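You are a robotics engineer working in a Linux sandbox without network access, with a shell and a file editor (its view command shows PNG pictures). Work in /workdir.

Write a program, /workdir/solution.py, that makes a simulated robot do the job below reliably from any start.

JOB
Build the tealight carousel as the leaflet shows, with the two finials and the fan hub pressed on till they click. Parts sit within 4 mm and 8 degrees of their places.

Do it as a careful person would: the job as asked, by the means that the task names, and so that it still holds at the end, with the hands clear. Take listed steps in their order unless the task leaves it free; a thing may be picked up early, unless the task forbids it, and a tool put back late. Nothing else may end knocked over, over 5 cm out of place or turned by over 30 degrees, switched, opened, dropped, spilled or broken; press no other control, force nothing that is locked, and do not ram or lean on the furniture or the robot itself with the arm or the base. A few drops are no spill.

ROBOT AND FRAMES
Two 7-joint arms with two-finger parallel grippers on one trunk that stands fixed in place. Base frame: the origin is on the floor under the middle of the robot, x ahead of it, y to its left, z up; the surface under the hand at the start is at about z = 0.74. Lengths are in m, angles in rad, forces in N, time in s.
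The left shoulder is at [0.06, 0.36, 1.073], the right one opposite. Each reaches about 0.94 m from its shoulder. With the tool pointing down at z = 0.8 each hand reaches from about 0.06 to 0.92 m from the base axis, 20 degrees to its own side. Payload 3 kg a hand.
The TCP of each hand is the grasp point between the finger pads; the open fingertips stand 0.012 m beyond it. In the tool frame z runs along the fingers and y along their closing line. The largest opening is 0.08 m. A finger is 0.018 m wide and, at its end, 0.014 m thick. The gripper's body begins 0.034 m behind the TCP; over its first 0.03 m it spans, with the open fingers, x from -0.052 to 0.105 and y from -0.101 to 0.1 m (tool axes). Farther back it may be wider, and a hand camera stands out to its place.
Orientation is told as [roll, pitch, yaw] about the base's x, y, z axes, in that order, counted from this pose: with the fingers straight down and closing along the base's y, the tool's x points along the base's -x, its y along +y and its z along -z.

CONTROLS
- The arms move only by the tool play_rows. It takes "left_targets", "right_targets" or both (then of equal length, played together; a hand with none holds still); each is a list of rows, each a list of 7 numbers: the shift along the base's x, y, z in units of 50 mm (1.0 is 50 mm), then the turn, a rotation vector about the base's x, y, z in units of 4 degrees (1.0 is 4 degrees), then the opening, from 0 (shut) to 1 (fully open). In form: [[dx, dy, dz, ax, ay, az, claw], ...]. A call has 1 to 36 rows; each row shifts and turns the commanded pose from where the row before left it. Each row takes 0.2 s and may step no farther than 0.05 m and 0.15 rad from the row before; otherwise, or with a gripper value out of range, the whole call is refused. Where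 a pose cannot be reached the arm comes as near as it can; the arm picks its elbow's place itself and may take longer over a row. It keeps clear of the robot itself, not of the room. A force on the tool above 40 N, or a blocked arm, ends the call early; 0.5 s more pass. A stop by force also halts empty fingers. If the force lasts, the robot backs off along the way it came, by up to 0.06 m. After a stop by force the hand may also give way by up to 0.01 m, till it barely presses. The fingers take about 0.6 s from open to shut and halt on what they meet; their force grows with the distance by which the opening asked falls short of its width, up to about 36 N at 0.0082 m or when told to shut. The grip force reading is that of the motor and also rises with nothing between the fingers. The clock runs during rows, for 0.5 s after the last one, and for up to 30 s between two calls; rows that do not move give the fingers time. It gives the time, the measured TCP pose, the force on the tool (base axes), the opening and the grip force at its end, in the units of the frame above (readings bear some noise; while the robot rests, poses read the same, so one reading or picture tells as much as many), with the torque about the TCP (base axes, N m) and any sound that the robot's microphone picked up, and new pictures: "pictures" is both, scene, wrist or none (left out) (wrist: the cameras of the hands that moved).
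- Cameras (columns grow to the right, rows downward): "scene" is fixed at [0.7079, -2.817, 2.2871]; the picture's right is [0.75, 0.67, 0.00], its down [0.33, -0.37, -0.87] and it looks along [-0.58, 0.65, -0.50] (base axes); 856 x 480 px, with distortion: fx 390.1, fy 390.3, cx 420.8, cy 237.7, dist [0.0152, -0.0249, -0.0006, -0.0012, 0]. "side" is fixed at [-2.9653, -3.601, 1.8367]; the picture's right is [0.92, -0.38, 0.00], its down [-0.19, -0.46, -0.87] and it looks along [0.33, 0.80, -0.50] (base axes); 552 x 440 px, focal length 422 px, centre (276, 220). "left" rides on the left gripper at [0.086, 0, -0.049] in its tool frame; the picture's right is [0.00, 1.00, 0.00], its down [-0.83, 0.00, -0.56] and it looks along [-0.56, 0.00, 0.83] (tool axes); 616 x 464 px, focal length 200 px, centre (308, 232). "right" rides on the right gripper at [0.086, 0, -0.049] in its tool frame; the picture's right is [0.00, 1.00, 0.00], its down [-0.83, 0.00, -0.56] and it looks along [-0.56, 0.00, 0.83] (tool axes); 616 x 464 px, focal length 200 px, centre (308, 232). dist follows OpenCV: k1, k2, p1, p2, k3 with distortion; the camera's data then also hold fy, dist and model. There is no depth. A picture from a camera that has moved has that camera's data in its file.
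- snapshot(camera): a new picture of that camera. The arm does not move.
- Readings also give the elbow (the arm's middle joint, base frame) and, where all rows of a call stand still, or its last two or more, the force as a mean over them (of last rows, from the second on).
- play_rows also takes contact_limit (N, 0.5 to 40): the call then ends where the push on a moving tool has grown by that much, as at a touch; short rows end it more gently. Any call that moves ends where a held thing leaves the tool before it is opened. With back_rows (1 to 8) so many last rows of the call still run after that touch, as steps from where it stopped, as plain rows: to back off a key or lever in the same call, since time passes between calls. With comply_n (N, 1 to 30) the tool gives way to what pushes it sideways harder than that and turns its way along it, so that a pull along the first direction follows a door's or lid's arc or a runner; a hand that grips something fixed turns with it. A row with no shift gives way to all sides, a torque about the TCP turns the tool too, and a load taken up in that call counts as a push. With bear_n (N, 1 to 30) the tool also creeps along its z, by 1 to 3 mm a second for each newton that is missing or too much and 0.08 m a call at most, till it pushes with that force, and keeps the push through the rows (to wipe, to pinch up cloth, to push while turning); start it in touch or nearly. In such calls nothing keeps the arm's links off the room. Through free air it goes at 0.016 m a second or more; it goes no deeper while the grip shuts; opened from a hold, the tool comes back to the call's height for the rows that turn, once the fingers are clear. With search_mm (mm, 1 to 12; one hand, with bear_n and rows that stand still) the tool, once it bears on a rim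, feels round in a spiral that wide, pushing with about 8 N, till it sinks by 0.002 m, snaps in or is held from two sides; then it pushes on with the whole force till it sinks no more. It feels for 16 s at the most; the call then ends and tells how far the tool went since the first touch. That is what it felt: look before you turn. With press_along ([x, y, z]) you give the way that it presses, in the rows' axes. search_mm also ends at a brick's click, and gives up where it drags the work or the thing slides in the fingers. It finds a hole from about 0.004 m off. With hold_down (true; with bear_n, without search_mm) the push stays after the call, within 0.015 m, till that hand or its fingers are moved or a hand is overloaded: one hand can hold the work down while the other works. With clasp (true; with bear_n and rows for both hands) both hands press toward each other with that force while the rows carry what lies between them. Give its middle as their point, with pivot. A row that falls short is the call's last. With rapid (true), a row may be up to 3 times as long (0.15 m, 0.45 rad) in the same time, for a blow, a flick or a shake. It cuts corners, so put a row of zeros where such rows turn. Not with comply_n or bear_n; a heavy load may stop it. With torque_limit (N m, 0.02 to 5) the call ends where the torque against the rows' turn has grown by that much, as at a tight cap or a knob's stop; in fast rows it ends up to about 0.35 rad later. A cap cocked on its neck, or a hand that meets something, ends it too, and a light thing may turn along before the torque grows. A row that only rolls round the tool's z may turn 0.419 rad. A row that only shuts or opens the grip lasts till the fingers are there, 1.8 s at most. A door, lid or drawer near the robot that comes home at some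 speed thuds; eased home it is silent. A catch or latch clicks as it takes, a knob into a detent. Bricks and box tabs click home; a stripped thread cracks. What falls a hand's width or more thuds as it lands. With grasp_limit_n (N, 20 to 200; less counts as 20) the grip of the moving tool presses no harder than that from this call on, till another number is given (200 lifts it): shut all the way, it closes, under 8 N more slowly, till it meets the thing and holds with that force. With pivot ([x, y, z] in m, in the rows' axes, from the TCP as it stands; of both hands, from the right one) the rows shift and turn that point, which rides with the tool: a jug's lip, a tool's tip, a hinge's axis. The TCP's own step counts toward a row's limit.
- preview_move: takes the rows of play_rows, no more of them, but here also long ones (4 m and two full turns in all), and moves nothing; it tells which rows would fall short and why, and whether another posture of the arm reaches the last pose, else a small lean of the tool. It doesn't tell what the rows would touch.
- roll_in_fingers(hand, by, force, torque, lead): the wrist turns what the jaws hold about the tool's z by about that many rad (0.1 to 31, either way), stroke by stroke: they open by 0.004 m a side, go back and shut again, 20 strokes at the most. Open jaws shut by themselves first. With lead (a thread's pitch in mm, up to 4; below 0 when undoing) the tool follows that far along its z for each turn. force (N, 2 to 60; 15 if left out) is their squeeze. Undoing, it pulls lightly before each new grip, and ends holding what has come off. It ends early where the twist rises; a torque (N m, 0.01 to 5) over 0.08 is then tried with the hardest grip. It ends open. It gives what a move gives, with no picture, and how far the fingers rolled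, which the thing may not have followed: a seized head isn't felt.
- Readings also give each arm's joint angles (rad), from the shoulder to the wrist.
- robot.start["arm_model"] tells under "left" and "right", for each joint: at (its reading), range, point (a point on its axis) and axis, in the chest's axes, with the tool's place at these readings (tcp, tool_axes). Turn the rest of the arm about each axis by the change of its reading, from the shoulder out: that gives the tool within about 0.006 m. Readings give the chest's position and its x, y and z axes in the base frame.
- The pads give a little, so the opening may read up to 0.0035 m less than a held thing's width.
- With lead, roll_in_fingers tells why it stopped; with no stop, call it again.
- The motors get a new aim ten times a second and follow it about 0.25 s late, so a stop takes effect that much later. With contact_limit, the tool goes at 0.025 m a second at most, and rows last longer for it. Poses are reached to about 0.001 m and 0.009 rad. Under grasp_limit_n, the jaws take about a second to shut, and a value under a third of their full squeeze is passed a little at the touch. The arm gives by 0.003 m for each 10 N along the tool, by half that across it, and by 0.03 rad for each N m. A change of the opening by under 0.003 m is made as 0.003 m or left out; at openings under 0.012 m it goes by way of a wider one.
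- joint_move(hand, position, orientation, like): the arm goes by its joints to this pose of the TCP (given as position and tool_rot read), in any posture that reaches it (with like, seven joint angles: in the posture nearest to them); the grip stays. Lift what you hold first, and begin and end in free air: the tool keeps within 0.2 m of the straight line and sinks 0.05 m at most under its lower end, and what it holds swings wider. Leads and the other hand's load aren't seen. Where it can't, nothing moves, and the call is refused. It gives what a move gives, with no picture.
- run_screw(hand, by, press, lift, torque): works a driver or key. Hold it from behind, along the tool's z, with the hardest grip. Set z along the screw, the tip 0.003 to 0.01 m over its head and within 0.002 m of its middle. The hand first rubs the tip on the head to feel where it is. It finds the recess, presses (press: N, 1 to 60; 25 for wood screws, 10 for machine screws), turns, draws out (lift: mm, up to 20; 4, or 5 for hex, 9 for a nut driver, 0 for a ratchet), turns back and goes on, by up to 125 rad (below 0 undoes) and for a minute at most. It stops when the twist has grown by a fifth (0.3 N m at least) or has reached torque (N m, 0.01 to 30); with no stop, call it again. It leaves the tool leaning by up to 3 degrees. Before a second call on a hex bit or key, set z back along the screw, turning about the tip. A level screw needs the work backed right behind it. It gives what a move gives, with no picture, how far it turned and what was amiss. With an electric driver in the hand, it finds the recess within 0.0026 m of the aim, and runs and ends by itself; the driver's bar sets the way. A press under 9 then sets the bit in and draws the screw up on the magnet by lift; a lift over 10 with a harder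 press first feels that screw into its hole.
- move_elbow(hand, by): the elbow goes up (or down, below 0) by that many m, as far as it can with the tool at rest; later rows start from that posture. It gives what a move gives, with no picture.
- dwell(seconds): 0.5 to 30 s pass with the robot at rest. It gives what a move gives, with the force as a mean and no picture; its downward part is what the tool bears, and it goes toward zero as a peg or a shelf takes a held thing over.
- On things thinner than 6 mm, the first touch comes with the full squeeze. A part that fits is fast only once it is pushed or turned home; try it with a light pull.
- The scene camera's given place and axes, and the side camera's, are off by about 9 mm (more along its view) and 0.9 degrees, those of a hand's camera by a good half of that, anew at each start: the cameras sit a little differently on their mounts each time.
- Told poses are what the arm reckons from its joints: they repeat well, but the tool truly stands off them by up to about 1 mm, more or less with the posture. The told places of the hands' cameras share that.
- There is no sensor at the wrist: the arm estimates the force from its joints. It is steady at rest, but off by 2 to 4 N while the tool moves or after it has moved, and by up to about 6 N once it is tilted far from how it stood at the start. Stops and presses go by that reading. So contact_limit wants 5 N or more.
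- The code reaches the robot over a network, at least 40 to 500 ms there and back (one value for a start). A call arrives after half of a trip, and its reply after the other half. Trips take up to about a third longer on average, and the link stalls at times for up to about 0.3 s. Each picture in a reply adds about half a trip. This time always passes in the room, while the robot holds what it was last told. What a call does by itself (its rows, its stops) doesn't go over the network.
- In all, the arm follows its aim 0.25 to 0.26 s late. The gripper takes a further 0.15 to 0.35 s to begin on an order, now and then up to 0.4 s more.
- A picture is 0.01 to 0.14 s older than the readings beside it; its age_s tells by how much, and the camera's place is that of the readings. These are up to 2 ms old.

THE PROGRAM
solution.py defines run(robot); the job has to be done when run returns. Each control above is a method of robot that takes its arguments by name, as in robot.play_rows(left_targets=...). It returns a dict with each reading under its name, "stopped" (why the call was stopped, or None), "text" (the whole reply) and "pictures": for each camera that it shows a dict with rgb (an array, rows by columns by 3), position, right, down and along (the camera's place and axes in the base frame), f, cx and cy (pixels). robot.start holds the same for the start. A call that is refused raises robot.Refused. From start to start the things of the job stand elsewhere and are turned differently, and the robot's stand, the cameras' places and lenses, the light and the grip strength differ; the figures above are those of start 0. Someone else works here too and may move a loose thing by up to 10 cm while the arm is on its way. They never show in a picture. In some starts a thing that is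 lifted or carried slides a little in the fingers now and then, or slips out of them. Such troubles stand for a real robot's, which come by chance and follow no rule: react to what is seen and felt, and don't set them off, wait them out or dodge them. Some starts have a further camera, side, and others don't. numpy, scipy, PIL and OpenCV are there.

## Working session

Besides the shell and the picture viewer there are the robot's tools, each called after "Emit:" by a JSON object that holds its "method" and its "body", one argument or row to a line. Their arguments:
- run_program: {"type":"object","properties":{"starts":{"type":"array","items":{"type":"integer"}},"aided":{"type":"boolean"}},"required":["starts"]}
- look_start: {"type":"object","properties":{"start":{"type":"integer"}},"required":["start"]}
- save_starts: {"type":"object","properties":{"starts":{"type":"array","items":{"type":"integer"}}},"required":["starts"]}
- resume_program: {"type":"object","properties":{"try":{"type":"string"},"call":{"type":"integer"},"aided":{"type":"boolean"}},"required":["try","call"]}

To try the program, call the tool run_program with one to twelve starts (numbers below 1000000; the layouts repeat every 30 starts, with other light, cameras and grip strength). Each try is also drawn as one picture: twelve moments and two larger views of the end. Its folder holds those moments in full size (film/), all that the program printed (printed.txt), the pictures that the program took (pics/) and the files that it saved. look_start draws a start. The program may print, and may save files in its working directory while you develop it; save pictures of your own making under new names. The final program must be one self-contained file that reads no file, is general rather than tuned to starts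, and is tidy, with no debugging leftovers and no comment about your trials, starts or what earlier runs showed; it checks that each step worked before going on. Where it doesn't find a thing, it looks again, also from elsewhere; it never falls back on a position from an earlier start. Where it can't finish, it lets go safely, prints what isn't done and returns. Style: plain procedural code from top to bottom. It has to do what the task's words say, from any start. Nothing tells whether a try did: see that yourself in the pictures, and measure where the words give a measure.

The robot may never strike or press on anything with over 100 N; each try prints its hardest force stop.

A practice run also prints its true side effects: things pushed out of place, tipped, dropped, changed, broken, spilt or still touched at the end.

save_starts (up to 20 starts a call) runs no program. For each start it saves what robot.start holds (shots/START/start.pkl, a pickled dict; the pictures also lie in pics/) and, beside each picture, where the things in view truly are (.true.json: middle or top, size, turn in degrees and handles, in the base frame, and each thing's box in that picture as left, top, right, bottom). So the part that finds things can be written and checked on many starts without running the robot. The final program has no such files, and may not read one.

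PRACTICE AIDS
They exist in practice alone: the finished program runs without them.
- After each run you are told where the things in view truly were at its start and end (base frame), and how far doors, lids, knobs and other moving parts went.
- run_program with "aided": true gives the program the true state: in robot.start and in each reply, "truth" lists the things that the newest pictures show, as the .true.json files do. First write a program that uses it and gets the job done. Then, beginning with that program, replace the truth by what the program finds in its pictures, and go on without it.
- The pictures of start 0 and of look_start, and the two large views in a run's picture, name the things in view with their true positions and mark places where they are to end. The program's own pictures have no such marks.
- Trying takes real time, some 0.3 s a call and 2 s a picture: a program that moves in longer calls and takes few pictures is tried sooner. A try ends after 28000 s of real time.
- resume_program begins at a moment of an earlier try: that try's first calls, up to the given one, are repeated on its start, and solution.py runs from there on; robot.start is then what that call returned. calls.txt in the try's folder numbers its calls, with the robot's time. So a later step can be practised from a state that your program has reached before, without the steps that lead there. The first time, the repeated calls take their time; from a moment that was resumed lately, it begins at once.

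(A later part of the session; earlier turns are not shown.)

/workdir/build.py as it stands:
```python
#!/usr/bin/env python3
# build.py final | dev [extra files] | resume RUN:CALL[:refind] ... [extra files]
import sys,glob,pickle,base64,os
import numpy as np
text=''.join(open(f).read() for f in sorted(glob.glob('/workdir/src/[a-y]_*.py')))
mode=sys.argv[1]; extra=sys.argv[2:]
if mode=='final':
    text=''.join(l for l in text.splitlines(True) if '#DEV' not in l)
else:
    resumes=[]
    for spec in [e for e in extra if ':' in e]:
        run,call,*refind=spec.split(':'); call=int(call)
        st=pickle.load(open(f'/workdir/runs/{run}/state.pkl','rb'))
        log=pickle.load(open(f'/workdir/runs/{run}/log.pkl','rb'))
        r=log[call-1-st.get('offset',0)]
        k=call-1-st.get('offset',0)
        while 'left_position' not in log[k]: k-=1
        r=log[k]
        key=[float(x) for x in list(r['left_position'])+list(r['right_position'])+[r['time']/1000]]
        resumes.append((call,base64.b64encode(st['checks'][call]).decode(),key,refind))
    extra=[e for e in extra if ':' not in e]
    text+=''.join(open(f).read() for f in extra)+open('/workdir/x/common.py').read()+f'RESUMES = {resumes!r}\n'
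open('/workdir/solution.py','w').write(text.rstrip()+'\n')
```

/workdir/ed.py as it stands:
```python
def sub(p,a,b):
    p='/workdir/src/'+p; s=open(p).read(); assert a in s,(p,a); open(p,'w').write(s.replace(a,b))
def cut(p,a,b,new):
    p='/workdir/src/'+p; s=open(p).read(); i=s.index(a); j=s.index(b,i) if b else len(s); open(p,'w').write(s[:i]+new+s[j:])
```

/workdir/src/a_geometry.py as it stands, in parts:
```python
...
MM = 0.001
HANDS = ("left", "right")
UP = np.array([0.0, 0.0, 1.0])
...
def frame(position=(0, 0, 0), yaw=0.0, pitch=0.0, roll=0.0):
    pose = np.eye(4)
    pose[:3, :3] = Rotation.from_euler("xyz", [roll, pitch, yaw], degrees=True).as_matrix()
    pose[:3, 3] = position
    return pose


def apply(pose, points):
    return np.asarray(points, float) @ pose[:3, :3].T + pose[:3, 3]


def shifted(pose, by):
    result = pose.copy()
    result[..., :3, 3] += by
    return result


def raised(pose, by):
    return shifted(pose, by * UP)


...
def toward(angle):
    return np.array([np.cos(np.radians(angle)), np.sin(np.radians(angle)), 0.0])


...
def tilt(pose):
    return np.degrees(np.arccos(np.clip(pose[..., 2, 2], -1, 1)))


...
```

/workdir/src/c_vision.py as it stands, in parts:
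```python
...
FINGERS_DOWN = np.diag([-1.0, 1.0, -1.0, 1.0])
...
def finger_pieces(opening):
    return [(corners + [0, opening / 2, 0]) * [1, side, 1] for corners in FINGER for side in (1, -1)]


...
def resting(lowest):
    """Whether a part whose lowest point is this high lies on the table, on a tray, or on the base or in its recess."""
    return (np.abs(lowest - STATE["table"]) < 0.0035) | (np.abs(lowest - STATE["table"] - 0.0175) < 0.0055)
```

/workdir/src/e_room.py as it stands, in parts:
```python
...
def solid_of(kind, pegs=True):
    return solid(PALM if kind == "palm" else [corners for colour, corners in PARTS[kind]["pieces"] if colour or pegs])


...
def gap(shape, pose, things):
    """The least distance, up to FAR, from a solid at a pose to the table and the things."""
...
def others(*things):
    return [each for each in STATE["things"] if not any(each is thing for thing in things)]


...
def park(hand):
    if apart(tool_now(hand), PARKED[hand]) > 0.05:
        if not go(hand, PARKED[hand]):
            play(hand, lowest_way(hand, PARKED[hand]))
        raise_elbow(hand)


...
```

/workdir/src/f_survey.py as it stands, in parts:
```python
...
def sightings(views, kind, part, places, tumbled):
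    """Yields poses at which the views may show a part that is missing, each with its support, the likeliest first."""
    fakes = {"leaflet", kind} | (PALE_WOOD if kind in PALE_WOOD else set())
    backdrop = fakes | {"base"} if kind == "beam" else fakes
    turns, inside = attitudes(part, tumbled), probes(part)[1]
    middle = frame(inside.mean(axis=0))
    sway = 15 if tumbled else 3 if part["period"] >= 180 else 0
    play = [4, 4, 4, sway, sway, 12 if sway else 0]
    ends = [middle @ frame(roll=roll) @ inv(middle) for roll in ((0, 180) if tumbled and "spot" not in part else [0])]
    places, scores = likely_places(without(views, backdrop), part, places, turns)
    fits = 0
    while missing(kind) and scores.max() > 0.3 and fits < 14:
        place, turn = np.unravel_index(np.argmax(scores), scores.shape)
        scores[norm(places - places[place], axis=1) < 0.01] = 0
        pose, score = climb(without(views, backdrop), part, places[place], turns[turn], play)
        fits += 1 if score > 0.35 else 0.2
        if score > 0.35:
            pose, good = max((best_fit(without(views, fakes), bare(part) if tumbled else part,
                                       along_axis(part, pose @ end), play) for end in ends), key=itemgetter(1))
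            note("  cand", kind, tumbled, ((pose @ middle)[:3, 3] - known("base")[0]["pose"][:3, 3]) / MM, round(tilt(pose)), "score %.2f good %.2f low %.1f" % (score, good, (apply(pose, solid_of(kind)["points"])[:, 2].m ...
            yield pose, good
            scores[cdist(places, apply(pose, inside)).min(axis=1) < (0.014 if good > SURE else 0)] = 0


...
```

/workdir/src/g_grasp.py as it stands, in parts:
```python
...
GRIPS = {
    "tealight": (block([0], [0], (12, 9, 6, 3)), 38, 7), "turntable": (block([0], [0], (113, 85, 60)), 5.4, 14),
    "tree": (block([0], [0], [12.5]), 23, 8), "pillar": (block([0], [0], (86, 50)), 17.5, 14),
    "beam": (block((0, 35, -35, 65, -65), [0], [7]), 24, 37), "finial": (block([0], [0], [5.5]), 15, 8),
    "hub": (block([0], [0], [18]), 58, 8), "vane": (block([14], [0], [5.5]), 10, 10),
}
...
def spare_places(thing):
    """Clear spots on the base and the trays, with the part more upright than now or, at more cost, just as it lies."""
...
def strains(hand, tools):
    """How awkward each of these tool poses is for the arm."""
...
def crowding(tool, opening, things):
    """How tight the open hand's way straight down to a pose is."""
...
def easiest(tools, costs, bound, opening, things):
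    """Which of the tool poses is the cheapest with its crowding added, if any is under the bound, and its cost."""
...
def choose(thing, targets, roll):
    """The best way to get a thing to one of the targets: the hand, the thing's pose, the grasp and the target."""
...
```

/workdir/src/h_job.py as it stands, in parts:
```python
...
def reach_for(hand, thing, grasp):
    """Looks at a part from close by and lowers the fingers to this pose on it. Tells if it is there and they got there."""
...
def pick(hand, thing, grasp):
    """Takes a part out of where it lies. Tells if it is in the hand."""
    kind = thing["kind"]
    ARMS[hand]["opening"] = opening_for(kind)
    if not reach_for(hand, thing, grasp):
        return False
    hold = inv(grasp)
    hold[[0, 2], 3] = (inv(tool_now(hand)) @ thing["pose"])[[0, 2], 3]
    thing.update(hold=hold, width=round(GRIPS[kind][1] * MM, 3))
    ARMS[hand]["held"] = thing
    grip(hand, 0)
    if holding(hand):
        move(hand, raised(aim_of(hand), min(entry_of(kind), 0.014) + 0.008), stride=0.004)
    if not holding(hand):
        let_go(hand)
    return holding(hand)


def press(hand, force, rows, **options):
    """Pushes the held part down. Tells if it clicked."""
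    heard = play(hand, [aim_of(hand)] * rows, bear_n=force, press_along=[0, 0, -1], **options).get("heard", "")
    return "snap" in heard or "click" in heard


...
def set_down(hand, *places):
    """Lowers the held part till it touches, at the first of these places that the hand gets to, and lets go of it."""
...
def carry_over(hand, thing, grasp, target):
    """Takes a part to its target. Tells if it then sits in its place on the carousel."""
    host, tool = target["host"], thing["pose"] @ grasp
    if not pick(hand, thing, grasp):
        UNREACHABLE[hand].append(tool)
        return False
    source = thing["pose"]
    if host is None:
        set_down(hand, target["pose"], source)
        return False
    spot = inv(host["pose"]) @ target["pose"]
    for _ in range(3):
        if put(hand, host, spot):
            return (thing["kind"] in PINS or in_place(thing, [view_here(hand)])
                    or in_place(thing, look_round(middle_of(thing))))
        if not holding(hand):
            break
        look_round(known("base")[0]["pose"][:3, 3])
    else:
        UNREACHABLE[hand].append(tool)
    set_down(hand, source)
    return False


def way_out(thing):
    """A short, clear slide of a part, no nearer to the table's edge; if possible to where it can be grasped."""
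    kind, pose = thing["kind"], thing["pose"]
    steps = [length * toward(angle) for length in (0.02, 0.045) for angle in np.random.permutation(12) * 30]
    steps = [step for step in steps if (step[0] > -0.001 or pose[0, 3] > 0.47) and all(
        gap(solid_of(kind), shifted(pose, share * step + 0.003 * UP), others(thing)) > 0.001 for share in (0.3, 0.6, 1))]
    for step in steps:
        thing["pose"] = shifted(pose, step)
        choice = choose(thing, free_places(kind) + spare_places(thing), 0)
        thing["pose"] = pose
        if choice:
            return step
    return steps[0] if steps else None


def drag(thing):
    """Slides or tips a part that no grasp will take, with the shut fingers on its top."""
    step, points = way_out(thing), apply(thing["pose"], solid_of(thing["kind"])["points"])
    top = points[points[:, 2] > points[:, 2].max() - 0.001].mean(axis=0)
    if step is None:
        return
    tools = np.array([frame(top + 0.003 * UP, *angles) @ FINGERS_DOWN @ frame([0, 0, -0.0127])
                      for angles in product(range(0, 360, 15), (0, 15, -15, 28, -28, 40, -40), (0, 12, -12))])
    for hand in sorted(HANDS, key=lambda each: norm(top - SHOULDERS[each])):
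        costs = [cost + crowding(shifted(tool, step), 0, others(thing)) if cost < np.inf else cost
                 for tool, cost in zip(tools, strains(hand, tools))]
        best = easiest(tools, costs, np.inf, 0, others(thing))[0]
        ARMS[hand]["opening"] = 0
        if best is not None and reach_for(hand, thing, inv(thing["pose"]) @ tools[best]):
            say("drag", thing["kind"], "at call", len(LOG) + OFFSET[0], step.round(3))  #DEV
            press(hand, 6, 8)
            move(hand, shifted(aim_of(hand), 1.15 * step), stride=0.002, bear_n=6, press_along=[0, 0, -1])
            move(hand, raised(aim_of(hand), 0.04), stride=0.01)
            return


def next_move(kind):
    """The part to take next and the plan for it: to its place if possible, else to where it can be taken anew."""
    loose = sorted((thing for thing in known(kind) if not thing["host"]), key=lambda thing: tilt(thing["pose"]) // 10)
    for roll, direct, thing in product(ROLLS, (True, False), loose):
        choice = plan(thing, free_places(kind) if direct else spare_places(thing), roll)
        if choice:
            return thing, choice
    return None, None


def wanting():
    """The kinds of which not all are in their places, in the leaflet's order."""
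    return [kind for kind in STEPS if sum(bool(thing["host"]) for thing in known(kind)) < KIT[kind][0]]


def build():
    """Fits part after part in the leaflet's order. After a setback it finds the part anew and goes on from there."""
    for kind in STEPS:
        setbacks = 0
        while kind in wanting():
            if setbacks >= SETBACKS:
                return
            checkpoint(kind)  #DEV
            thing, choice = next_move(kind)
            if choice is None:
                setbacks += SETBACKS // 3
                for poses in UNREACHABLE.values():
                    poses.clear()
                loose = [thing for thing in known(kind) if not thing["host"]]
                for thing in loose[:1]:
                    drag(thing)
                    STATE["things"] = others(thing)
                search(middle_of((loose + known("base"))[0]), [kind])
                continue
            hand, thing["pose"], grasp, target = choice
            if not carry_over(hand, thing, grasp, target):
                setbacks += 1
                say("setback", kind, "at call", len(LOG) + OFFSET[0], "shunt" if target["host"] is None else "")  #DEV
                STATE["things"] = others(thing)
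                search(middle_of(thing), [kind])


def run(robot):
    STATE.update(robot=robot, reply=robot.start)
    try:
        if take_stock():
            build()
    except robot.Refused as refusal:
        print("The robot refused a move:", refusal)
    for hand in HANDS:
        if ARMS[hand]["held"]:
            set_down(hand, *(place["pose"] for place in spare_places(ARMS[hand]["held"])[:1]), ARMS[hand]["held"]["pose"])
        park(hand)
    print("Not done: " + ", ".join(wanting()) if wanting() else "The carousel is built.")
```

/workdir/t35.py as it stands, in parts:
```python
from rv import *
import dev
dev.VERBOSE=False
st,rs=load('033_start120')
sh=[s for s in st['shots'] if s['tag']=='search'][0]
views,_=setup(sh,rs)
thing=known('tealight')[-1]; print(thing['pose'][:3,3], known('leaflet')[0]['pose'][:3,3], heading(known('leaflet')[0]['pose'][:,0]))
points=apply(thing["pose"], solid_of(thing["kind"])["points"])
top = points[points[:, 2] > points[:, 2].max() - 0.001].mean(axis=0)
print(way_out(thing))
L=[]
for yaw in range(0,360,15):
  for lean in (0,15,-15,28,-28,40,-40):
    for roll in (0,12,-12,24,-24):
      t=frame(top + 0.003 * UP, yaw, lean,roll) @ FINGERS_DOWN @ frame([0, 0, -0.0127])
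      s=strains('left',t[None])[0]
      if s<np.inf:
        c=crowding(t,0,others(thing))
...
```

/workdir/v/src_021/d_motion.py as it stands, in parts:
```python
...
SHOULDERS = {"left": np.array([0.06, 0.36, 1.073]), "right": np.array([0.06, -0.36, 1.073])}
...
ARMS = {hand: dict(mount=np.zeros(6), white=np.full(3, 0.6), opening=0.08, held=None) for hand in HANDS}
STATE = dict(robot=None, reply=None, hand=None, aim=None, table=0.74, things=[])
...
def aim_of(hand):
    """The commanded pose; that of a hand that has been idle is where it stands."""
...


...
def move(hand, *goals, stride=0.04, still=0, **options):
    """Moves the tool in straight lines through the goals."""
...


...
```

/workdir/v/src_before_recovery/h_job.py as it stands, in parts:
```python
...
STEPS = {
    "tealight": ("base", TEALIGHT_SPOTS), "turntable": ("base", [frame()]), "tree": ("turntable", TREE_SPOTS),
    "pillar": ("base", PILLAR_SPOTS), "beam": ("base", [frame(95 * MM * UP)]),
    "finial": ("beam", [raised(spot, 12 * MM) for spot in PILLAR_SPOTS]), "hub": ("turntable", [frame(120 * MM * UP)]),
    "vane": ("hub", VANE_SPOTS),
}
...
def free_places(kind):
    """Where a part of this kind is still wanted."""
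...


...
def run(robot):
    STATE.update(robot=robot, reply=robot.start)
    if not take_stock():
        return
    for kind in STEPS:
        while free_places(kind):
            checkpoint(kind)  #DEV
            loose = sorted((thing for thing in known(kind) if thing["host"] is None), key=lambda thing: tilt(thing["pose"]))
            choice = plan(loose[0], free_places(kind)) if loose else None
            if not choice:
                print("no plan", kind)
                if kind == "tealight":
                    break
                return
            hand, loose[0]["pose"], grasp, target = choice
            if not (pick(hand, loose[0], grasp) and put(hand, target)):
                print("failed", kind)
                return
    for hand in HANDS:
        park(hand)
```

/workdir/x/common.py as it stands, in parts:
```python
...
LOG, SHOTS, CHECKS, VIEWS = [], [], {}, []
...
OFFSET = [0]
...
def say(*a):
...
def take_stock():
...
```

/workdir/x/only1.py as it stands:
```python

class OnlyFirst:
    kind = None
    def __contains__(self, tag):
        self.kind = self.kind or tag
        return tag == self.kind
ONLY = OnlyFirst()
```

```bash
cd /workdir; grep -vE "^   (shown|spin)" runs/034_start120/notes.txt | cut -c1-250 | grep -vE "inf$" | sed -n 1,62p; echo ======; grep -vE "^   (shown|spin)|^  #|inf$" runs/035_start126/notes.txt | cut -c1-200 | head -90
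```

```text
CHECKPOINT 208 tealight real 1
choose tealight roll 0 6.13 left [0.895, 0.237, 0.763, -210.0, 30.0, 0.0] [0.628, -0.042, 0.781, -160.0, 30.0, 0.0] tilt 0
  #210 p l 28  t=380.1 [0.9258, 0.1984, 0.9599] [12.2, -28.0, -60.1] F [-1.1, -1.0, -0.9] w 0.0 27.2    
  #211 p l 2  t=381.1 [0.9258, 0.1983, 0.96] [12.1, -28.0, -60.1] F [-1.0, -1.0, -0.9] w 0.0 27.1    PIC0
  #213 p l 10  t=384.1 [0.9051, 0.22, 0.8422] [12.2, -28.0, -60.2] F [0.3, -2.4, 0.4] w 0.0 27.2    
  #214 p l 2  t=385.1 [0.9047, 0.2206, 0.8413] [12.1, -28.0, -60.1] F [0.4, -2.2, -0.8] w 0.0 26.9    PIC1
locate tealight 2 0.7 [-0.5, 0.2, 0.5, 0.0, 0.0, 0.0] [0.9091, 0.2179, 0.7431] tilt 0.0
  #216 p l 6  t=387.3 [0.9038, 0.2223, 0.803] [12.2, -28.0, -60.1] F [-0.2, -1.4, -0.4] w 0.0 27.1    
  #217 p l 7 {'contact_limit': 7} t=389.3 [0.9041, 0.2221, 0.7743] [11.9, -27.9, -60.0] F [1.1, 0.2, 3.5] w 0.0 27.3    
SAY drag tealight at call 217 [-0.01, 0.017, 0.0]
  #218 p l 8 {'bear_n': 6, 'press_along': [0, 0, -1]} t=391.6 [0.9045, 0.222, 0.7742] [11.9, -27.9, -59.9] F [-0.6, 0.4, 7.1] w 0.0 27.2    
  #219 p l 12 {'bear_n': 6, 'press_along': [0, 0, -1]} t=394.7 [0.8921, 0.2417, 0.7664] [11.9, -28.2, -60.0] F [-2.1, -2.4, 6.1] w 0.0 27.2    
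  #220 p l 5  t=396.3 [0.8919, 0.2422, 0.8032] [11.8, -27.9, -59.9] F [-0.4, -1.4, -0.9] w 0.0 27.3    
  #222 p l 31  t=403.4 [0.8452, 0.2294, 0.9165] [0.1, -0.2, 170.5] F [-0.3, 0.2, -1.0] w 0.0801 0.2    
  #223 p l 2  t=404.5 [0.8453, 0.2294, 0.9165] [0.1, -0.2, 170.5] F [-0.2, 0.2, -0.9] w 0.0801 0.1    PIC2
  #225 p l 16  t=408.6 [0.8485, 0.2504, 0.9166] [0.0, 0.0, -99.6] F [0.0, 0.0, -1.1] w 0.0801 0.1    
  #226 p l 2  t=409.6 [0.8485, 0.2504, 0.9166] [0.0, 0.0, -99.6] F [-0.2, 0.0, -1.1] w 0.0801 0.0    PIC3
  #228 p l 16  t=414.0 [0.8452, 0.2289, 0.9171] [-0.3, -0.2, -9.3] F [0.1, 0.6, 0.7] w 0.0801 0.1    
  #229 p l 2  t=415.1 [0.8452, 0.229, 0.917] [-0.3, -0.2, -9.4] F [0.3, 0.4, 0.6] w 0.0801 0.1    PIC4
  #231 p l 16  t=419.2 [0.8396, 0.2074, 0.9367] [0.0, 0.1, 80.5] F [0.0, 0.4, 0.5] w 0.0801 0.1    
  #232 p l 2  t=420.2 [0.8396, 0.2074, 0.9368] [0.0, 0.1, 80.5] F [0.1, 0.4, 0.3] w 0.0801 0.1    PIC5
  cand tealight False [279.5677, 259.1119, -3.5476] 0 score 0.95 good 0.87 low 1.7 True
searched [0.9097, 0.2178, 0.7581] 4 {'hub': 1, 'finial': 2, 'tree': 3, 'turntable': 1, 'pillar': 2, 'beam': 1, 'vane': 6, 'tealight': 4}
CHECKPOINT 232 tealight real 23
choose tealight roll 0 9.96 left [0.888, 0.212, 0.761, -210.0, 46.0, 0.0] [0.631, -0.047, 0.78, -100.0, 46.0, 0.0] tilt 0
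  #234 p l 36  t=432.8 [0.8242, 0.2546, 0.9371] [9.7, 31.8, -149.1] F [0.6, -0.2, -1.4] w 0.0 26.9    
  #235 p l 17  t=436.9 [0.8215, 0.2664, 0.8123] [12.3, 39.8, 150.3] F [0.3, -2.3, -0.5] w 0.0 27.6    
  #236 p l 2  t=437.9 [0.8215, 0.2665, 0.8126] [12.2, 39.8, 150.3] F [0.3, -2.0, -0.4] w 0.0 27.1    PIC6
  #238 p l 7  t=440.2 [0.9052, 0.2256, 0.8106] [12.1, 40.3, 149.9] F [0.0, -2.1, -0.3] w 0.0 27.7    
  #239 p l 2  t=441.2 [0.9052, 0.2256, 0.8107] [12.0, 40.3, 149.9] F [0.0, -2.2, -0.2] w 0.0 26.8    PIC7
locate tealight 2 0.71 [-0.7, 0.2, -0.3, 0.0, 0.0, 0.0] [0.9104, 0.219, 0.7422] tilt 0.0
  #241 p l 5  t=443.2 [0.9045, 0.2248, 0.8001] [11.5, 40.1, 149.6] F [1.0, -1.5, -0.5] w 0.0 27.3    
  #242 p l 7 {'contact_limit': 7} t=445.6 [0.9054, 0.2256, 0.7745] [11.4, 40.1, 149.6] F [-0.6, -1.5, 0.5] w 0.0 26.7 stopped in row 7 (left hand): the force on the tool changed by as much as was asked; the commanded pose now lies on the row's line, 
pick blocked
  #243 p l 5  t=447.2 [0.9049, 0.2249, 0.8142] [11.4, 40.1, 149.5] F [-0.8, -2.5, -0.6] w 0.0 27.5    
  #245 p l 19  t=451.8 [0.8449, 0.23, 0.9167] [0.0, 0.2, 170.6] F [-0.5, -1.2, 0.5] w 0.0798 0.0    
  #246 p l 2  t=452.9 [0.845, 0.2301, 0.9166] [0.0, 0.2, 170.6] F [-0.3, -1.2, 0.6] w 0.0798 0.1    PIC8
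  #248 p l 16  t=457.0 [0.8482, 0.2515, 0.9167] [0.1, -0.1, -99.2] F [-1.5, -1.2, -0.2] w 0.0798 0.1    
  #249 p l 2  t=458.1 [0.8482, 0.2515, 0.9166] [0.1, -0.1, -99.3] F [-1.5, -1.3, -0.3] w 0.0798 0.0    PIC9
  #251 p l 16  t=462.2 [0.8449, 0.2309, 0.9164] [-0.1, -0.3, -9.4] F [0.3, 0.6, -0.2] w 0.0798 0.0    
  #252 p l 2  t=463.2 [0.8449, 0.2307, 0.9165] [-0.1, -0.3, -9.5] F [0.4, 0.3, -0.2] w 0.0798 0.2    PIC10
  #254 p l 17  t=467.6 [0.8395, 0.2084, 0.9373] [-0.1, -0.1, 80.6] F [-0.2, -0.8, 0.3] w 0.0798 0.2    
  #255 p l 2  t=468.6 [0.8395, 0.2084, 0.9373] [-0.1, -0.1, 80.5] F [-0.2, -0.8, 0.3] w 0.0798 0.0    PIC11
  cand tealight False [280.296, 260.3514, -3.7473] 0 score 0.96 good 0.86 low 1.5 True
searched [0.911, 0.219, 0.7572] 4 {'hub': 1, 'finial': 2, 'tree': 3, 'turntable': 1, 'pillar': 2, 'beam': 1, 'vane': 6, 'tealight': 4}
CHECKPOINT 255 tealight real 44
choose tealight roll 0 6.2 left [0.898, 0.24, 0.763, -210.0, 30.0, 0.0] [0.628, -0.042, 0.781, -160.0, 30.0, 0.0] tilt 0
  #257 p l 28  t=477.7 [0.9266, 0.2002, 0.9592] [12.0, -27.7, -59.8] F [0.0, -0.5, -0.3] w 0.0 26.9    
  #258 p l 2  t=478.8 [0.9267, 0.2003, 0.9594] [12.1, -27.7, -59.7] F [0.1, -0.5, -0.4] w 0.0 27.5    PIC12
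  #260 p l 10  t=481.6 [0.9066, 0.2232, 0.8422] [12.2, -28.1, -60.1] F [-0.8, -1.7, 1.0] w 0.0 27.2    
  #261 p l 2  t=482.7 [0.9064, 0.2233, 0.8417] [12.1, -28.1, -60.1] F [-0.7, -2.0, 0.2] w 0.0 27.1    PIC13
locate tealight 2 0.67 [-0.5, 0.2, 0.4, 0.0, 0.0, 0.0] [0.9113, 0.2203, 0.7428] tilt 0.0
  #263 p l 6  t=485.0 [0.9057, 0.2241, 0.8013] [12.1, -28.1, -60.1] F [-0.3, -0.3, -0.7] w 0.0 27.3    
  #264 p l 6 {'contact_limit': 7} t=486.8 [0.9069, 0.2242, 0.7743] [12.2, -28.2, -60.1] F [-0.9, -2.6, 3.9] w 0.0 27.0    
SAY drag tealight at call 264 [-0.01, 0.017, 0.0]
  #265 p l 8 {'bear_n': 6, 'press_along': [0, 0, -1]} t=489.1 [0.9068, 0.2243, 0.7742] [11.9, -28.2, -59.8] F [0.8, -3.2, 5.9] w 0.0 27.5    
  #266 p l 12 {'bear_n': 6, 'press_along': [0, 0, -1]} t=492.1 [0.894, 0.2448, 0.7671] [11.7, -28.0, -59.9] F [-0.9, -2.4, 2.0] w 0.0 27.0    
  #267 p l 5  t=493.8 [0.8942, 0.2446, 0.8063] [11.8, -28.0, -59.8] F [0.0, -0.8, -0.6] w 0.0 27.6    
  #269 p l 31  t=500.8 [0.8457, 0.2307, 0.9165] [0.1, -0.3, 170.8] F [-0.2, -0.4, 0.1] w 0.0801 0.1    
  #270 p l 2  t=501.9 [0.8456, 0.2308, 0.9165] [0.1, -0.3, 170.9] F [-0.2, -0.3, 0.1] w 0.0801 0.0    PIC14
  #272 p l 16  t=506.0 [0.8496, 0.2523, 0.9167] [0.0, -0.1, -99.6] F [0.0, -1.4, 0.1] w 0.0801 0.1    
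  #273 p l 2  t=507.1 [0.8496, 0.2523, 0.9167] [0.0, -0.1, -99.7] F [-0.1, -1.4, 0.0] w 0.0801 0.0    PIC15
======
CHECKPOINT 522 tealight real 0
  cand tealight False [145.6488, 24.6414, -5.6402] 0 score 0.35 good 0.85 low 0.5 True
searched [0.5191, 0.0124, 0.7604] 4 {'hub': 1, 'finial': 2, 'tree': 3, 'turntable': 1, 'pillar': 2, 'beam': 1, 'vane': 6, 'tealight': 4}
CHECKPOINT 534 tealight real 10
choose tealight roll 0 2.66 left [0.663, 0.039, 0.758, 0.0, -8.0, 0.0] [0.519, 0.015, 0.779, -80.0, -8.0, -0.0] tilt 0
locate tealight 2 0.72 [-0.3, -0.2, 0.8, 0.0, 0.0, 0.0] [0.6641, 0.0385, 0.7406] tilt 0.0
inspect tealight 0.67 [0.1, -0.1, -0.9, 0.2, 0.7, -0.0]
SAY setback tealight at call 554 shunt
  cand tealight True [-0.253, -0.54, 15.2392] 177 score 0.57 good 0.73 low 20.4 True
searched [0.5193, 0.0118, 0.7762] 4 {'hub': 1, 'finial': 2, 'tree': 3, 'turntable': 1, 'pillar': 2, 'beam': 1, 'vane': 6, 'tealight': 4}
CHECKPOINT 566 tealight real 42
choose tealight roll 0 6.54 left [0.521, 0.018, 0.781, -116.188, -27.562, 2.095] [0.515, 0.004, 0.788, -112.679, 45.0, 0.0] tilt 105
  preview left hand would fall short: row 27, 28, 29, 30 (row 27: joint 1 at its end (1 is at the shoulder); short by 0.003 m and 0.227 rad; another posture of the arm reaches the last pose)
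SAY unfold left at call 571 [2.84, -0.56, -2.09, 2.08, -0.65, 0.87, 2.04]
choose tealight roll 0 6.54 left [0.521, 0.018, 0.781, -116.188, -27.562, 2.095] [0.515, 0.004, 0.788, -112.679, 45.0, 0.0] tilt 105
locate tealight 2 0.67 [0.7, 1.1, -0.9, -3.7, 4.1, 5.0] [0.5198, 0.0146, 0.7748] tilt 177.4
inspect tealight 1.0 [0.6, -0.3, -1.1, -0.2, 2.1, 0.2]
SAY setback tealight at call 591 shunt
  cand tealight True [-59.7956, 46.4206, 19.6509] 97 score 0.47 good 0.22 low 20.2 True
searched [0.5217, 0.0203, 0.7801] 4 {'hub': 1, 'finial': 2, 'tree': 3, 'turntable': 1, 'pillar': 2, 'beam': 1, 'vane': 6, 'tealight': 3}
searched [0.5993, 0.014, 0.7604] 4 {'hub': 1, 'finial': 2, 'tree': 3, 'turntable': 1, 'pillar': 2, 'beam': 1, 'vane': 6, 'tealight': 3}
  cand tealight True [-0.8037, -3.7224, 22.5372] 68 score 0.37 good 0.24 low 21.1 True
  cand tealight True [-68.789, -51.1932, 28.9833] 132 score 0.37 good 0.30 low 26.0 False
  cand tealight True [-43.3723, 47.6168, 1.0428] 87 score 0.44 good 0.00 low 3.3 False
  cand tealight True [-64.3275, -55.9446, 1.837] 107 score 0.40 good 0.28 low 0.5 False
  cand tealight True [-75.0636, 62.6615, 8.9369] 70 score 0.41 good 0.29 low 12.3 False
  cand tealight True [-60.8742, 57.914, 16.6227] 89 score 0.36 good 0.21 low 18.9 True
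  cand tealight True [-64.4211, 58.7994, 5.6535] 102 score 0.35 good 0.23 low 5.2 False
searched [0.3793, 0.014, 0.7604] 4 {'hub': 1, 'finial': 2, 'tree': 3, 'turntable': 1, 'pillar': 2, 'beam': 1, 'vane': 6, 'tealight': 3}
  cand tealight True [-69.3082, 302.5333, 26.7941] 142 score 0.41 good 0.30 low 24.4 False
  cand tealight True [-65.4504, 292.3601, 6.8532] 142 score 0.46 good 0.33 low 4.5 False
  cand tealight True [-60.4017, 310.2192, -0.0021] 132 score 0.37 good 0.25 low -3.0 False
  cand tealight True [-60.7603, 286.2181, 33.8233] 140 score 0.40 good 0.31 low 31.4 False
searched [0.5993, 0.234, 0.7604] 4 {'hub': 1, 'finial': 2, 'tree': 3, 'turntable': 1, 'pillar': 2, 'beam': 1, 'vane': 6, 'tealight': 3}
  cand tealight True [-56.3403, -57.5264, 15.8477] 158 score 0.39 good 0.14 low 15.9 False
searched [0.5993, -0.206, 0.7604] 4 {'hub': 1, 'finial': 2, 'tree': 3, 'turntable': 1, 'pillar': 2, 'beam': 1, 'vane': 6, 'tealight': 3}
  cand tealight True [-15.5649, 278.7615, -3.9661] 70 score 0.41 good 0.51 low -5.1 False
  cand tealight True [20.9664, 275.0351, 23.2219] 88 score 0.40 good 0.38 low 25.6 False
  cand tealight True [-25.32, 283.7815, 16.6467] 72 score 0.45 good 0.44 low 15.8 True
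searched [0.3793, 0.234, 0.7604] 4 {'hub': 1, 'finial': 2, 'tree': 3, 'turntable': 1, 'pillar': 2, 'beam': 1, 'vane': 6, 'tealight': 3}
  cand tealight True [-309.7985, -315.3996, 23.4918] 119 score 0.36 good 0.21 low 20.8 False
searched [0.3793, -0.206, 0.7604] 4 {'hub': 1, 'finial': 2, 'tree': 3, 'turntable': 1, 'pillar': 2, 'beam': 1, 'vane': 6, 'tealight': 3}
  cand tealight True [73.2235, 283.637, 31.3142] 131 score 0.48 good 0.35 low 28.5 False
searched [0.5993, 0.454, 0.7604] 4 {'hub': 1, 'finial': 2, 'tree': 3, 'turntable': 1, 'pillar': 2, 'beam': 1, 'vane': 6, 'tealight': 3}
  cand tealight True [-65.4478, -315.3126, 8.4273] 114 score 0.51 good 0.29 low 6.2 False
  cand tealight True [1.8761, -604.7707, 2.9822] 135 score 0.45 good 0.00 low 0.1 True
  cand tealight True [12.4963, -603.3148, 17.6584] 132 score 0.43 good 0.00 low 14.7 False
  cand tealight True [-66.0974, -593.0365, 6.7191] 137 score 0.42 good 0.00 low 4.1 False
searched [0.5993, -0.426, 0.7604] 4 {'hub': 1, 'finial': 2, 'tree': 3, 'turntable': 1, 'pillar': 2, 'beam': 1, 'vane': 6, 'tealight': 3}
  cand tealight True [-119.5749, 285.1279, 29.2144] 136 score 0.48 good 0.45 low 26.5 False
searched [0.3793, 0.454, 0.7604] 4 {'hub': 1, 'finial': 2, 'tree': 3, 'turntable': 1, 'pillar': 2, 'beam': 1, 'vane': 6, 'tealight': 3}
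searched [0.3793, -0.426, 0.7604] 4 {'hub': 1, 'finial': 2, 'tree': 3, 'turntable': 1, 'pillar': 2, 'beam': 1, 'vane': 6, 'tealight': 3}
CHECKPOINT 746 tealight real 274
  cand tealight True [-69.1812, -49.64, 18.5776] 99 score 0.38 good 0.28 low 18.6 False
searched [0.5191, 0.0124, 0.7604] 4 {'hub': 1, 'finial': 2, 'tree': 3, 'turntable': 1, 'pillar': 2, 'beam': 1, 'vane': 6, 'tealight': 3}
searched [0.5993, 0.014, 0.7604] 4 {'hub': 1, 'finial': 2, 'tree': 3, 'turntable': 1, 'pillar': 2, 'beam': 1, 'vane': 6, 'tealight': 3}
  cand tealight True [0.3375, 2.5323, 17.4548] 93 score 0.39 good 0.57 low 20.4 True
  cand tealight True [-40.8831, 51.7324, -1.6934] 85 score 0.48 good 0.00 low 0.6 False
  cand tealight True [-62.5631, 46.8331, 18.2091] 75 score 0.44 good 0.05 low 21.1 True
  cand tealight True [-73.5394, 77.2872, -5.096] 107 score 0.37 good 0.46 low -6.3 False
searched [0.3793, 0.014, 0.7604] 4 {'hub': 1, 'finial': 2, 'tree': 3, 'turntable': 1, 'pillar': 2, 'beam': 1, 'vane': 6, 'tealight': 4}
CHECKPOINT 788 tealight real 323
choose tealight roll 0 2.91 left [0.519, 0.015, 0.782, -114.391, -27.581, 0.0] [0.519, 0.014, 0.783, -94.391, 35.0, 0.0] tilt 30
locate tealight 2 0.64 [0.4, 0.3, -0.2, 0.8, -0.3, 1.3] [0.5136, 0.0033, 0.7789] tilt 91.8
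inspect tealight 0.96 [2.3, -0.0, 1.1, -0.1, 8.6, -0.1]
SAY setback tealight at call 807 shunt
  cand tealight False [-0.867, -5.1346, 15.3259] 0 score 0.94 good 0.70 low 21.4 True
searched [0.5189, 0.018, 0.7845] 4 {'hub': 1, 'finial': 2, 'tree': 3, 'turntable': 1, 'pillar': 2, 'beam': 1, 'vane': 6, 'tealight': 4}
CHECKPOINT 819 tealight real 346
choose tealight roll 0 0.97 left [0.518, 0.009, 0.782, -75.0, 0.0, 0.0] [0.576, -0.035, 0.775, -75.779, 0.0, 0.0] tilt 0
locate tealight 2 0.82 [-0.0, 0.5, 0.3, 0.0, 0.0, 0.0] [0.5178, 0.0094, 0.761] tilt 0.0
inspect tealight 0.66 [0.1, -0.0, 0.2, 0.3, 0.1, 0.0]
locate base 2 0.96 [-0.8, 0.2, -1.1, 0.0, 0.0, -0.4] [0.5185, 0.0142, 0.7593] tilt 0.0
inspect tealight 0.67 [-0.4, 0.0, -0.3, 0.1, -1.3, 0.1]
locate base 3 0.95 [-0.0, 0.0, -0.0, 0.0, 0.0, -0.0] [0.5184, 0.0142, 0.7593] tilt 0.0
over [-0.1, -0.3, 9.9, 0.1, -0.1, -0.1]
inserted tealight [0.2952, -0.0685, 1.4969]
SAY enough
```

```bash
cd /workdir && cat t32.py; cat t31.py; grep -h "cand tealight False" runs/0{20,25}_start*/notes.txt | awk '{for(i=1;i<=NF;i++) if($i=="score") print $(i+1), $(i+3)}' | sort -n | awk '$2>0.5' | head -30 | tr '\n' ';'
```

```text
# redo the surveys of recorded runs and compare
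from rv import *
import dev,sys,time
dev.note=lambda *a:None
for run in sys.argv[1:]:
    st,rs=load(run); t=time.time(); out=[]
    arms,state=pickle.loads(st['checks'][min(st['checks'])]); ref=state['things']
    for sh,hand in zip([s for s in st['shots'] if s['tag']=='survey'],('right','left')):
        views,_=setup(sh,rs); kinds=[k for k in KIT if (k in("beam","vane","tealight"))==(hand=='left')]
        had={k:len(known(k)) for k in kinds}
        STATE['things']=[x for x in STATE['things'] if x['kind'] not in kinds and x['kind']!=('rack' if hand=='left' else 'tray')]
        side=1 if hand=='left' else -1
        for k in kinds:
            seek(views,k,known('base')[0]['pose'][:3,3]+[0,side*.3,0],[.3,.28])
            if len(known(k))!=KIT[k][0] or had[k]!=KIT[k][0]: out.append('%s now %d had %d'%(k,len(known(k)),had[k]))
            for x in known(k):
                r=min((y for y in ref if y['kind']==k),key=lambda y:norm(middle_of(y)-middle_of(x)))
                d=norm(middle_of(r)-middle_of(x))/MM; a=tilt(inv(r['pose'])@x['pose'])
                if d>2.5 or a>5: out.append('%s off %.0fmm %.0fdeg'%(k,d,a))
    print(run,'%.0fs'%(time.time()-t),out,flush=True)
# redo recorded searches: t31.py RUN:call:kind ...  (the last loose thing of that kind is removed if the search had found it)
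from rv import *
import dev,sys,time
V=len(sys.argv)<6
def note(*a):
    if V and 'cand' in a[0]: print('   ',a[1],a[2],a[3].round(),*a[4:])
dev.note=note
ims=[]
for spec in sys.argv[1:]:
    run,call,kind=spec.split(':'); st,rs=load(run)
    sh=min((s for s in st['shots'] if s['tag']=='search' and s['views']),key=lambda s:abs(s['call']-int(call)))
    views,_=setup(sh,rs); centre=np.mean([v['camera'][:3,3] for v in views],0); old=None
    if not missing(kind): old=known(kind)[-1]; STATE['things']=others(old)
    n=len(STATE['things']); t=time.time()
    seek(views,kind,centre,[0.18,0.18])
    new=STATE['things'][n:]
    print(spec,'%.0fs'%(time.time()-t),'old',old and ((middle_of(old)/MM).round(),round(tilt(old['pose']))),'new',[((middle_of(x)/MM).round(),round(tilt(x['pose'])),bool(x['host'])) for x in new],flush=True)
    for x in new:
        for v in views:
            try: ims.append(draw(v,[(bare(PARTS[kind]),x['pose'])],240,15))
            except Exception: ims.append(np.zeros((9,9,3),'u1'))
if ims: mont(ims,'v/r.png',4 if len(ims)<17 else 8)
0.39 0.52;0.39 0.52;0.40 0.51;0.40 0.51;0.41 0.51;0.41 0.51;0.43 0.51;0.43 0.51;0.50 0.71;0.59 0.80;0.63 0.79;0.65 0.83;0.66 0.80;0.66 0.86;0.67 0.82;0.68 0.68;0.68 0.82;0.69 0.77;0.69 0.82;0.69 0.85;0.69 0.85;0.69 0.87;0.70 0.76;0.70 0.81;0.70 0.84;0.70 0.86;0.70 0.89;0.71 0.84;0.71 0.86;0.71 0.89;
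```

```bash
cd /workdir && python3 - <<'EOF'
from ed import *
cut('h_job.py','def way_out(thing):','def next_move(kind):','''def way_out(thing):
    """A short, clear slide of a part, no nearer to the table's edge; if possible to where it can be grasped."""
    kind, pose, around = thing["kind"], thing["pose"], others(thing)
    steps = [length * toward(angle) for length in (0.02, 0.045) for angle in range(0, 360, 30)]
    steps = [step for step in steps if (step[0] > -0.001 or pose[0, 3] > 0.47) and all(
        gap(solid_of(kind), shifted(pose, share * step + 0.003 * UP), around) > 0.001 for share in (0.3, 0.6, 1))]
    steps.sort(key=lambda step: abs(pose[0, 3] + step[0] - 0.55) + np.random.uniform(0, 0.015))
    for step in steps:
        thing["pose"] = shifted(pose, step)
        choice = choose(thing, free_places(kind) + spare_places(thing), 0)
        thing["pose"] = pose
        if choice:
            return step
    return steps[0] if steps else None


def lowest(points):
    return points[points[:, 2] < points[:, 2].min() + 0.001].mean(axis=0)


def drag(thing):
    """Slides or tips a part that no grasp will take, with the shut fingers on its top."""
    step, top = way_out(thing), -lowest(-apply(thing["pose"], solid_of(thing["kind"])["points"]))
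    if step is None:
        return
    tools = [frame(top + 0.003 * UP, *angles) @ FINGERS_DOWN
             for angles in product(range(0, 360, 15), (0, 15, -15, 28, -28, 40, -40), (0, 12, -12))]
    tools = np.array([shifted(tool, tool[:3, 3] - lowest(apply(tool, np.vstack(finger_pieces(0))))) for tool in tools])
    for hand in sorted(HANDS, key=lambda each: norm(top - SHOULDERS[each])):
        costs = [cost + crowding(shifted(tool, step), 0, others(thing)) if cost < np.inf else cost
                 for tool, cost in zip(tools, strains(hand, tools))]
        best = easiest(tools, costs, np.inf, 0, others(thing))[0]
        ARMS[hand]["opening"] = 0
        if best is not None and reach_for(hand, thing, inv(thing["pose"]) @ tools[best]):
            say("drag", thing["kind"], "at call", len(LOG) + OFFSET[0], step.round(3))  #DEV
            press(hand, 6, 8)
            move(hand, shifted(aim_of(hand), 1.15 * step), stride=0.002, bear_n=6, press_along=[0, 0, -1])
            move(hand, raised(aim_of(hand), 0.04), stride=0.01)
            return


''')
sub('f_survey.py','''        fits += 1 if score > 0.35 else 0.2
        if score > 0.35:
''','''        promising = score > (0.45 if kind == "tealight" and tilt(pose) < 30 else 0.35)
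        fits += 1 if promising else 0.2
        if promising:
''')
EOF
grep -n "lowest" src/*.py | head -20; cat ed.py
```

```text
src/c_vision.py:353:def resting(lowest):
src/c_vision.py:354:    """Whether a part whose lowest point is this high lies on the table, on a tray, or on the base or in its recess."""
src/c_vision.py:355:    return (np.abs(lowest - STATE["table"]) < 0.0035) | (np.abs(lowest - STATE["table"] - 0.0175) < 0.0055)
src/e_room.py:107:def lowest_way(hand, goal):
src/e_room.py:108:    """The lowest way to the goal that keeps clear of everything."""
src/e_room.py:148:    """Takes the hand to the goal by the lowest clear way. Tells if it got there."""
src/e_room.py:150:        poses = lowest_way(hand, goal)
src/e_room.py:162:            play(hand, lowest_way(hand, PARKED[hand]))
src/h_job.py:201:def lowest(points):
src/h_job.py:207:    step, top = way_out(thing), -lowest(-apply(thing["pose"], solid_of(thing["kind"])["points"]))
src/h_job.py:212:    tools = np.array([shifted(tool, tool[:3, 3] - lowest(apply(tool, np.vstack(finger_pieces(0))))) for tool in tools])
def sub(p,a,b):
    p='/workdir/src/'+p; s=open(p).read(); assert a in s,(p,a); open(p,'w').write(s.replace(a,b))
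def cut(p,a,b,new):
    p='/workdir/src/'+p; s=open(p).read(); i=s.index(a); j=s.index(b,i) if b else len(s); open(p,'w').write(s[:i]+new+s[j:])
```

```bash
cd /workdir && python3 - <<'EOF'
from ed import *
sub('c_vision.py','def resting(lowest):','def resting(height):')
sub('c_vision.py','''(np.abs(lowest - STATE["table"]) < 0.0035) | (np.abs(lowest - STATE["table"] - 0.0175) < 0.0055)''','''(np.abs(height - STATE["table"]) < 0.0035) | (np.abs(height - STATE["table"] - 0.0175) < 0.0055)''')
sub('h_job.py','thing.update(hold=hold, width=round(GRIPS[kind][1] * MM, 3))','thing.update(hold=hold, width=round(GRIPS[kind][1] * MM, 3), source=thing["pose"])')
sub('h_job.py','''    source = thing["pose"]
    if host is None:
        set_down(hand, target["pose"], source)''','''    if host is None:
        set_down(hand, target["pose"], thing["source"])''')
sub('h_job.py','''    set_down(hand, source)
''','''    set_down(hand, thing["source"])
''')
sub('h_job.py','''    for kind in STEPS:
        setbacks = 0
''','''    if not take_stock():
        return
    for kind in STEPS:
        setbacks = 0
''')
cut('h_job.py','def run(robot):',None,'''def withdraw():
    """Sets down what the hands still hold and takes them clear of the work."""
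    for hand in HANDS:
        if ARMS[hand]["held"]:
            set_down(hand, ARMS[hand]["held"]["source"])
        park(hand)


def run(robot):
    STATE.update(robot=robot, reply=robot.start)
    for task in (build, withdraw):
        try:
            task()
        except robot.Refused as refusal:
            print("The robot refused a move:", refusal)
    print("Not done: " + ", ".join(wanting()) if wanting() else "The carousel is built.")
''')
EOF
./build.py resume 025_start120:208 x/only1.py && python3 -c "import solution"
```

```text
(no output)
```

Emit:
{"method": "resume_program", "body": {
  "try": "025_start120",
  "call": 208
}}

```text
start 120: the program ran to its end; ended at 464 s after 41 calls; force stops 0; side effects: none; picture: runs/036_start120/film.png
truly, at the start (base frame, m): carousel base middle [0.631, -0.041, 0.75], turned -84.0 degrees; carousel turntable middle [0.72, -0.365, 0.817], turned -90.0 degrees; green wooden tree middle [0.598, -0.479, 0.768], turned 2.0 degrees; green wooden tree middle [0.603, -0.353, 0.778], turned -90.0 degrees; green wooden tree middle [0.603, -0.406, 0.778], turned -90.0 degrees; turned pillar middle [0.75, -0.207, 0.808], turned -90.0 degrees; turned pillar middle [0.75, -0.263, 0.808], turned -90.0 degrees; cross beam middle [0.645, 0.204, 0.772], turned 1.0 degrees; fan vane middle [0.523, 0.297, 0.775], turned 91.0 degrees; fan vane middle [0.571, 0.298, 0.775], turned 91.0 degrees; fan vane middle [0.619, 0.299, 0.775], turned 91.0 degrees; fan vane middle [0.667, 0.3, 0.775], turned 91.0 degrees; fan vane middle [0.715, 0.301, 0.775], turned 91.0 degrees; fan vane middle [0.763, 0.302, 0.775], turned 91.0 degrees; cream tealight middle [0.521, 0.137, 0.766], turned -14.0 degrees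; cream tealight middle [0.583, 0.136, 0.766], turned 160.0 degrees
truly, at the end (base frame, m): carousel base middle [0.632, -0.041, 0.75], turned -84.0 degrees; carousel turntable middle [0.72, -0.365, 0.817], turned -90.0 degrees; green wooden tree middle [0.598, -0.479, 0.768], turned 2.0 degrees; green wooden tree middle [0.603, -0.353, 0.778], turned -90.0 degrees; green wooden tree middle [0.603, -0.406, 0.778], turned -90.0 degrees; turned pillar middle [0.75, -0.207, 0.808], turned -90.0 degrees; turned pillar middle [0.75, -0.263, 0.808], turned -90.0 degrees; cross beam middle [0.645, 0.204, 0.772], turned 1.0 degrees; fan vane middle [0.523, 0.297, 0.775], turned 91.0 degrees; fan vane middle [0.571, 0.298, 0.775], turned 91.0 degrees; fan vane middle [0.619, 0.299, 0.775], turned 91.0 degrees; fan vane middle [0.667, 0.3, 0.775], turned 91.0 degrees; fan vane middle [0.715, 0.301, 0.775], turned 91.0 degrees; fan vane middle [0.763, 0.302, 0.775], turned 91.0 degrees; cream tealight middle [0.581, -0.093, 0.761], turned -37.0 degrees; cream tealight middle [0.684, 0.012, 0.761], turned 167.0 degrees
Not done: tealight, turntable, tree, pillar, beam, finial, hub, vane
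```

```bash
cd /workdir && grep -vE "^   (shown|spin)" runs/036_start120/notes.txt | cut -c1-250 | grep -vE "inf$|^  #" | sed -n 1,62p; sed -i "s/t=frame(top + 0.003 \* UP, yaw, lean,roll) @ FINGERS_DOWN @ frame(\[0, 0, -0.0127\])/t=frame(top + 0.003 * UP, yaw, lean,roll) @ FINGERS_DOWN; t=shifted(t, t[:3, 3] - lowest(apply(t, np.vstack(finger_pieces(0)))))/; s/for lean in (0,15,-15,28,-28,40,-40)/for lean in (0,15,-15,22,-22,28,-28,34,-34,40,-40,48,-48)/; s/for roll in (0,12,-12,24,-24)/for roll in (0,6,-6,12,-12,18,-18,24,-24)/" t35.py; python3 t35.py
```

```text
CHECKPOINT 208 tealight real 1
choose tealight roll 0 4.26 left [0.864, 0.219, 0.761, -60.0, -15.0, -0.0] [0.631, -0.039, 0.779, -60.0, -15.0, -0.0] tilt 0
  cand tealight False [278.3104, 257.7588, -3.8368] 0 score 0.95 good 0.88 low 1.4 True
searched [0.9101, 0.2177, 0.7576] 4 {'hub': 1, 'finial': 2, 'tree': 3, 'turntable': 1, 'pillar': 2, 'beam': 1, 'vane': 6, 'tealight': 4}
CHECKPOINT 221 tealight real 13
choose tealight roll 0 4.31 left [0.864, 0.219, 0.761, -60.0, -15.0, -0.0] [0.631, -0.039, 0.779, -60.0, -15.0, -0.0] tilt 0
  cand tealight False [278.2308, 257.8488, -3.4898] 0 score 0.95 good 0.87 low 1.7 True
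searched [0.9104, 0.2174, 0.7573] 4 {'hub': 1, 'finial': 2, 'tree': 3, 'turntable': 1, 'pillar': 2, 'beam': 1, 'vane': 6, 'tealight': 4}
CHECKPOINT 234 tealight real 24
choose tealight roll 0 4.28 left [0.864, 0.219, 0.761, -60.0, -15.0, -0.0] [0.631, -0.039, 0.779, -60.0, -15.0, -0.0] tilt 0
  cand tealight False [278.3667, 257.8143, -3.757] 0 score 0.95 good 0.87 low 1.5 True
searched [0.9103, 0.2175, 0.7576] 4 {'hub': 1, 'finial': 2, 'tree': 3, 'turntable': 1, 'pillar': 2, 'beam': 1, 'vane': 6, 'tealight': 4}
[0.91 0.22 0.74] [ 0.83 -0.04  0.74] -0.5172241140646288
[-0.04  0.    0.  ]
[(np.float64(2.09), 285, -28, 24, np.float64(0.704)), (np.float64(2.51), 165, 48, 24, np.float64(0.687)), (np.float64(2.55), 165, 40, 24, np.float64(0.697)), (np.float64(2.73), 150, 48, 18, np.float64(0.695)), (np.float64(2.77), 165, 48, 18, np.float64(0.683)), (np.float64(2.79), 165, 40, 18, np.float64(0.692)), (np.float64(2.81), 150, 48, 12, np.float64(0.688)), (np.float64(2.81), 165, 34, 24, np.float64(0.707)), (np.float64(2.84), 150, 48, 24, np.float64(0.705)), (np.float64(2.86), 150, 48, 6, np.float64(0.687)), (np.float64(2.93), 150, 40, 18, np.float64(0.705)), (np.float64(3.28), 180, 48, 24, np.float64(0.681)), (np.float64(3.33), 165, 48, 12, np.float64(0.682)), (np.float64(3.37), 150, 48, 0, np.float64(0.686)), (np.float64(3.4), 150, 40, 12, np.float64(0.697))]
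```

```bash
cd /workdir && python3 - <<'EOF'
from ed import *
cut('h_job.py','def way_out(thing):','def next_move(kind):','''def ways_out(thing):
    """Yields short, clear slides of a part, no nearer to the table's edge; first those to where it can be grasped."""
    kind, pose, around = thing["kind"], thing["pose"], others(thing)
    steps = [length * toward(angle) for length in (0.02, 0.045) for angle in range(0, 360, 30)]
    steps = [step for step in steps if (step[0] > -0.001 or pose[0, 3] > 0.47) and all(
        gap(solid_of(kind), shifted(pose, share * step + 0.003 * UP), around) > 0.001 for share in (0.3, 0.6, 1))]
    steps.sort(key=lambda step: abs(pose[0, 3] + step[0] - 0.55) + np.random.uniform(0, 0.015))
    for step in steps:
        thing["pose"] = shifted(pose, step)
        choice = choose(thing, free_places(kind) + spare_places(thing), 0)
        thing["pose"] = pose
        if choice:
            yield step
    yield from steps


def lowest(points):
    return points[points[:, 2] < points[:, 2].min() + 0.001].mean(axis=0)


def plan_drag(thing):
    """The hand, the pose of its shut fingers over a part's top and the slide that they can make; None if there is none."""
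    top = -lowest(-apply(thing["pose"], solid_of(thing["kind"])["points"]))
    tools = [frame(top + 0.003 * UP, *angles) @ FINGERS_DOWN
             for angles in product(range(0, 360, 15), range(-48, 49, 12), range(-24, 25, 12))]
    tools = np.array([shifted(tool, tool[:3, 3] - lowest(apply(tool, np.vstack(finger_pieces(0))))) for tool in tools])
    for step in ways_out(thing):
        for hand in sorted(HANDS, key=lambda each: norm(top - SHOULDERS[each])):
            costs = [cost + crowding(shifted(tool, step), 0, others(thing)) if cost < np.inf else cost
                     for tool, cost in zip(tools, strains(hand, tools))]
            best = easiest(tools, costs, np.inf, 0, others(thing))[0]
            if best is not None:
                return hand, tools[best], step
    return None


def drag(thing):
    """Slides or tips a part that no grasp will take, with the shut fingers on its top."""
    choice = plan_drag(thing)
    if choice is None:
        return
    hand, tool, step = choice
    ARMS[hand]["opening"] = 0
    if reach_for(hand, thing, inv(thing["pose"]) @ tool):
        say("drag", thing["kind"], "at call", len(LOG) + OFFSET[0], step.round(3))  #DEV
        press(hand, 6, 8)
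        move(hand, shifted(aim_of(hand), 1.15 * step), stride=0.002, bear_n=6, press_along=[0, 0, -1])
        move(hand, raised(aim_of(hand), 0.04), stride=0.01)


''')
EOF
./build.py resume 025_start120:208 x/only1.py && python3 -c "import solution"
```

```text
(no output)
```

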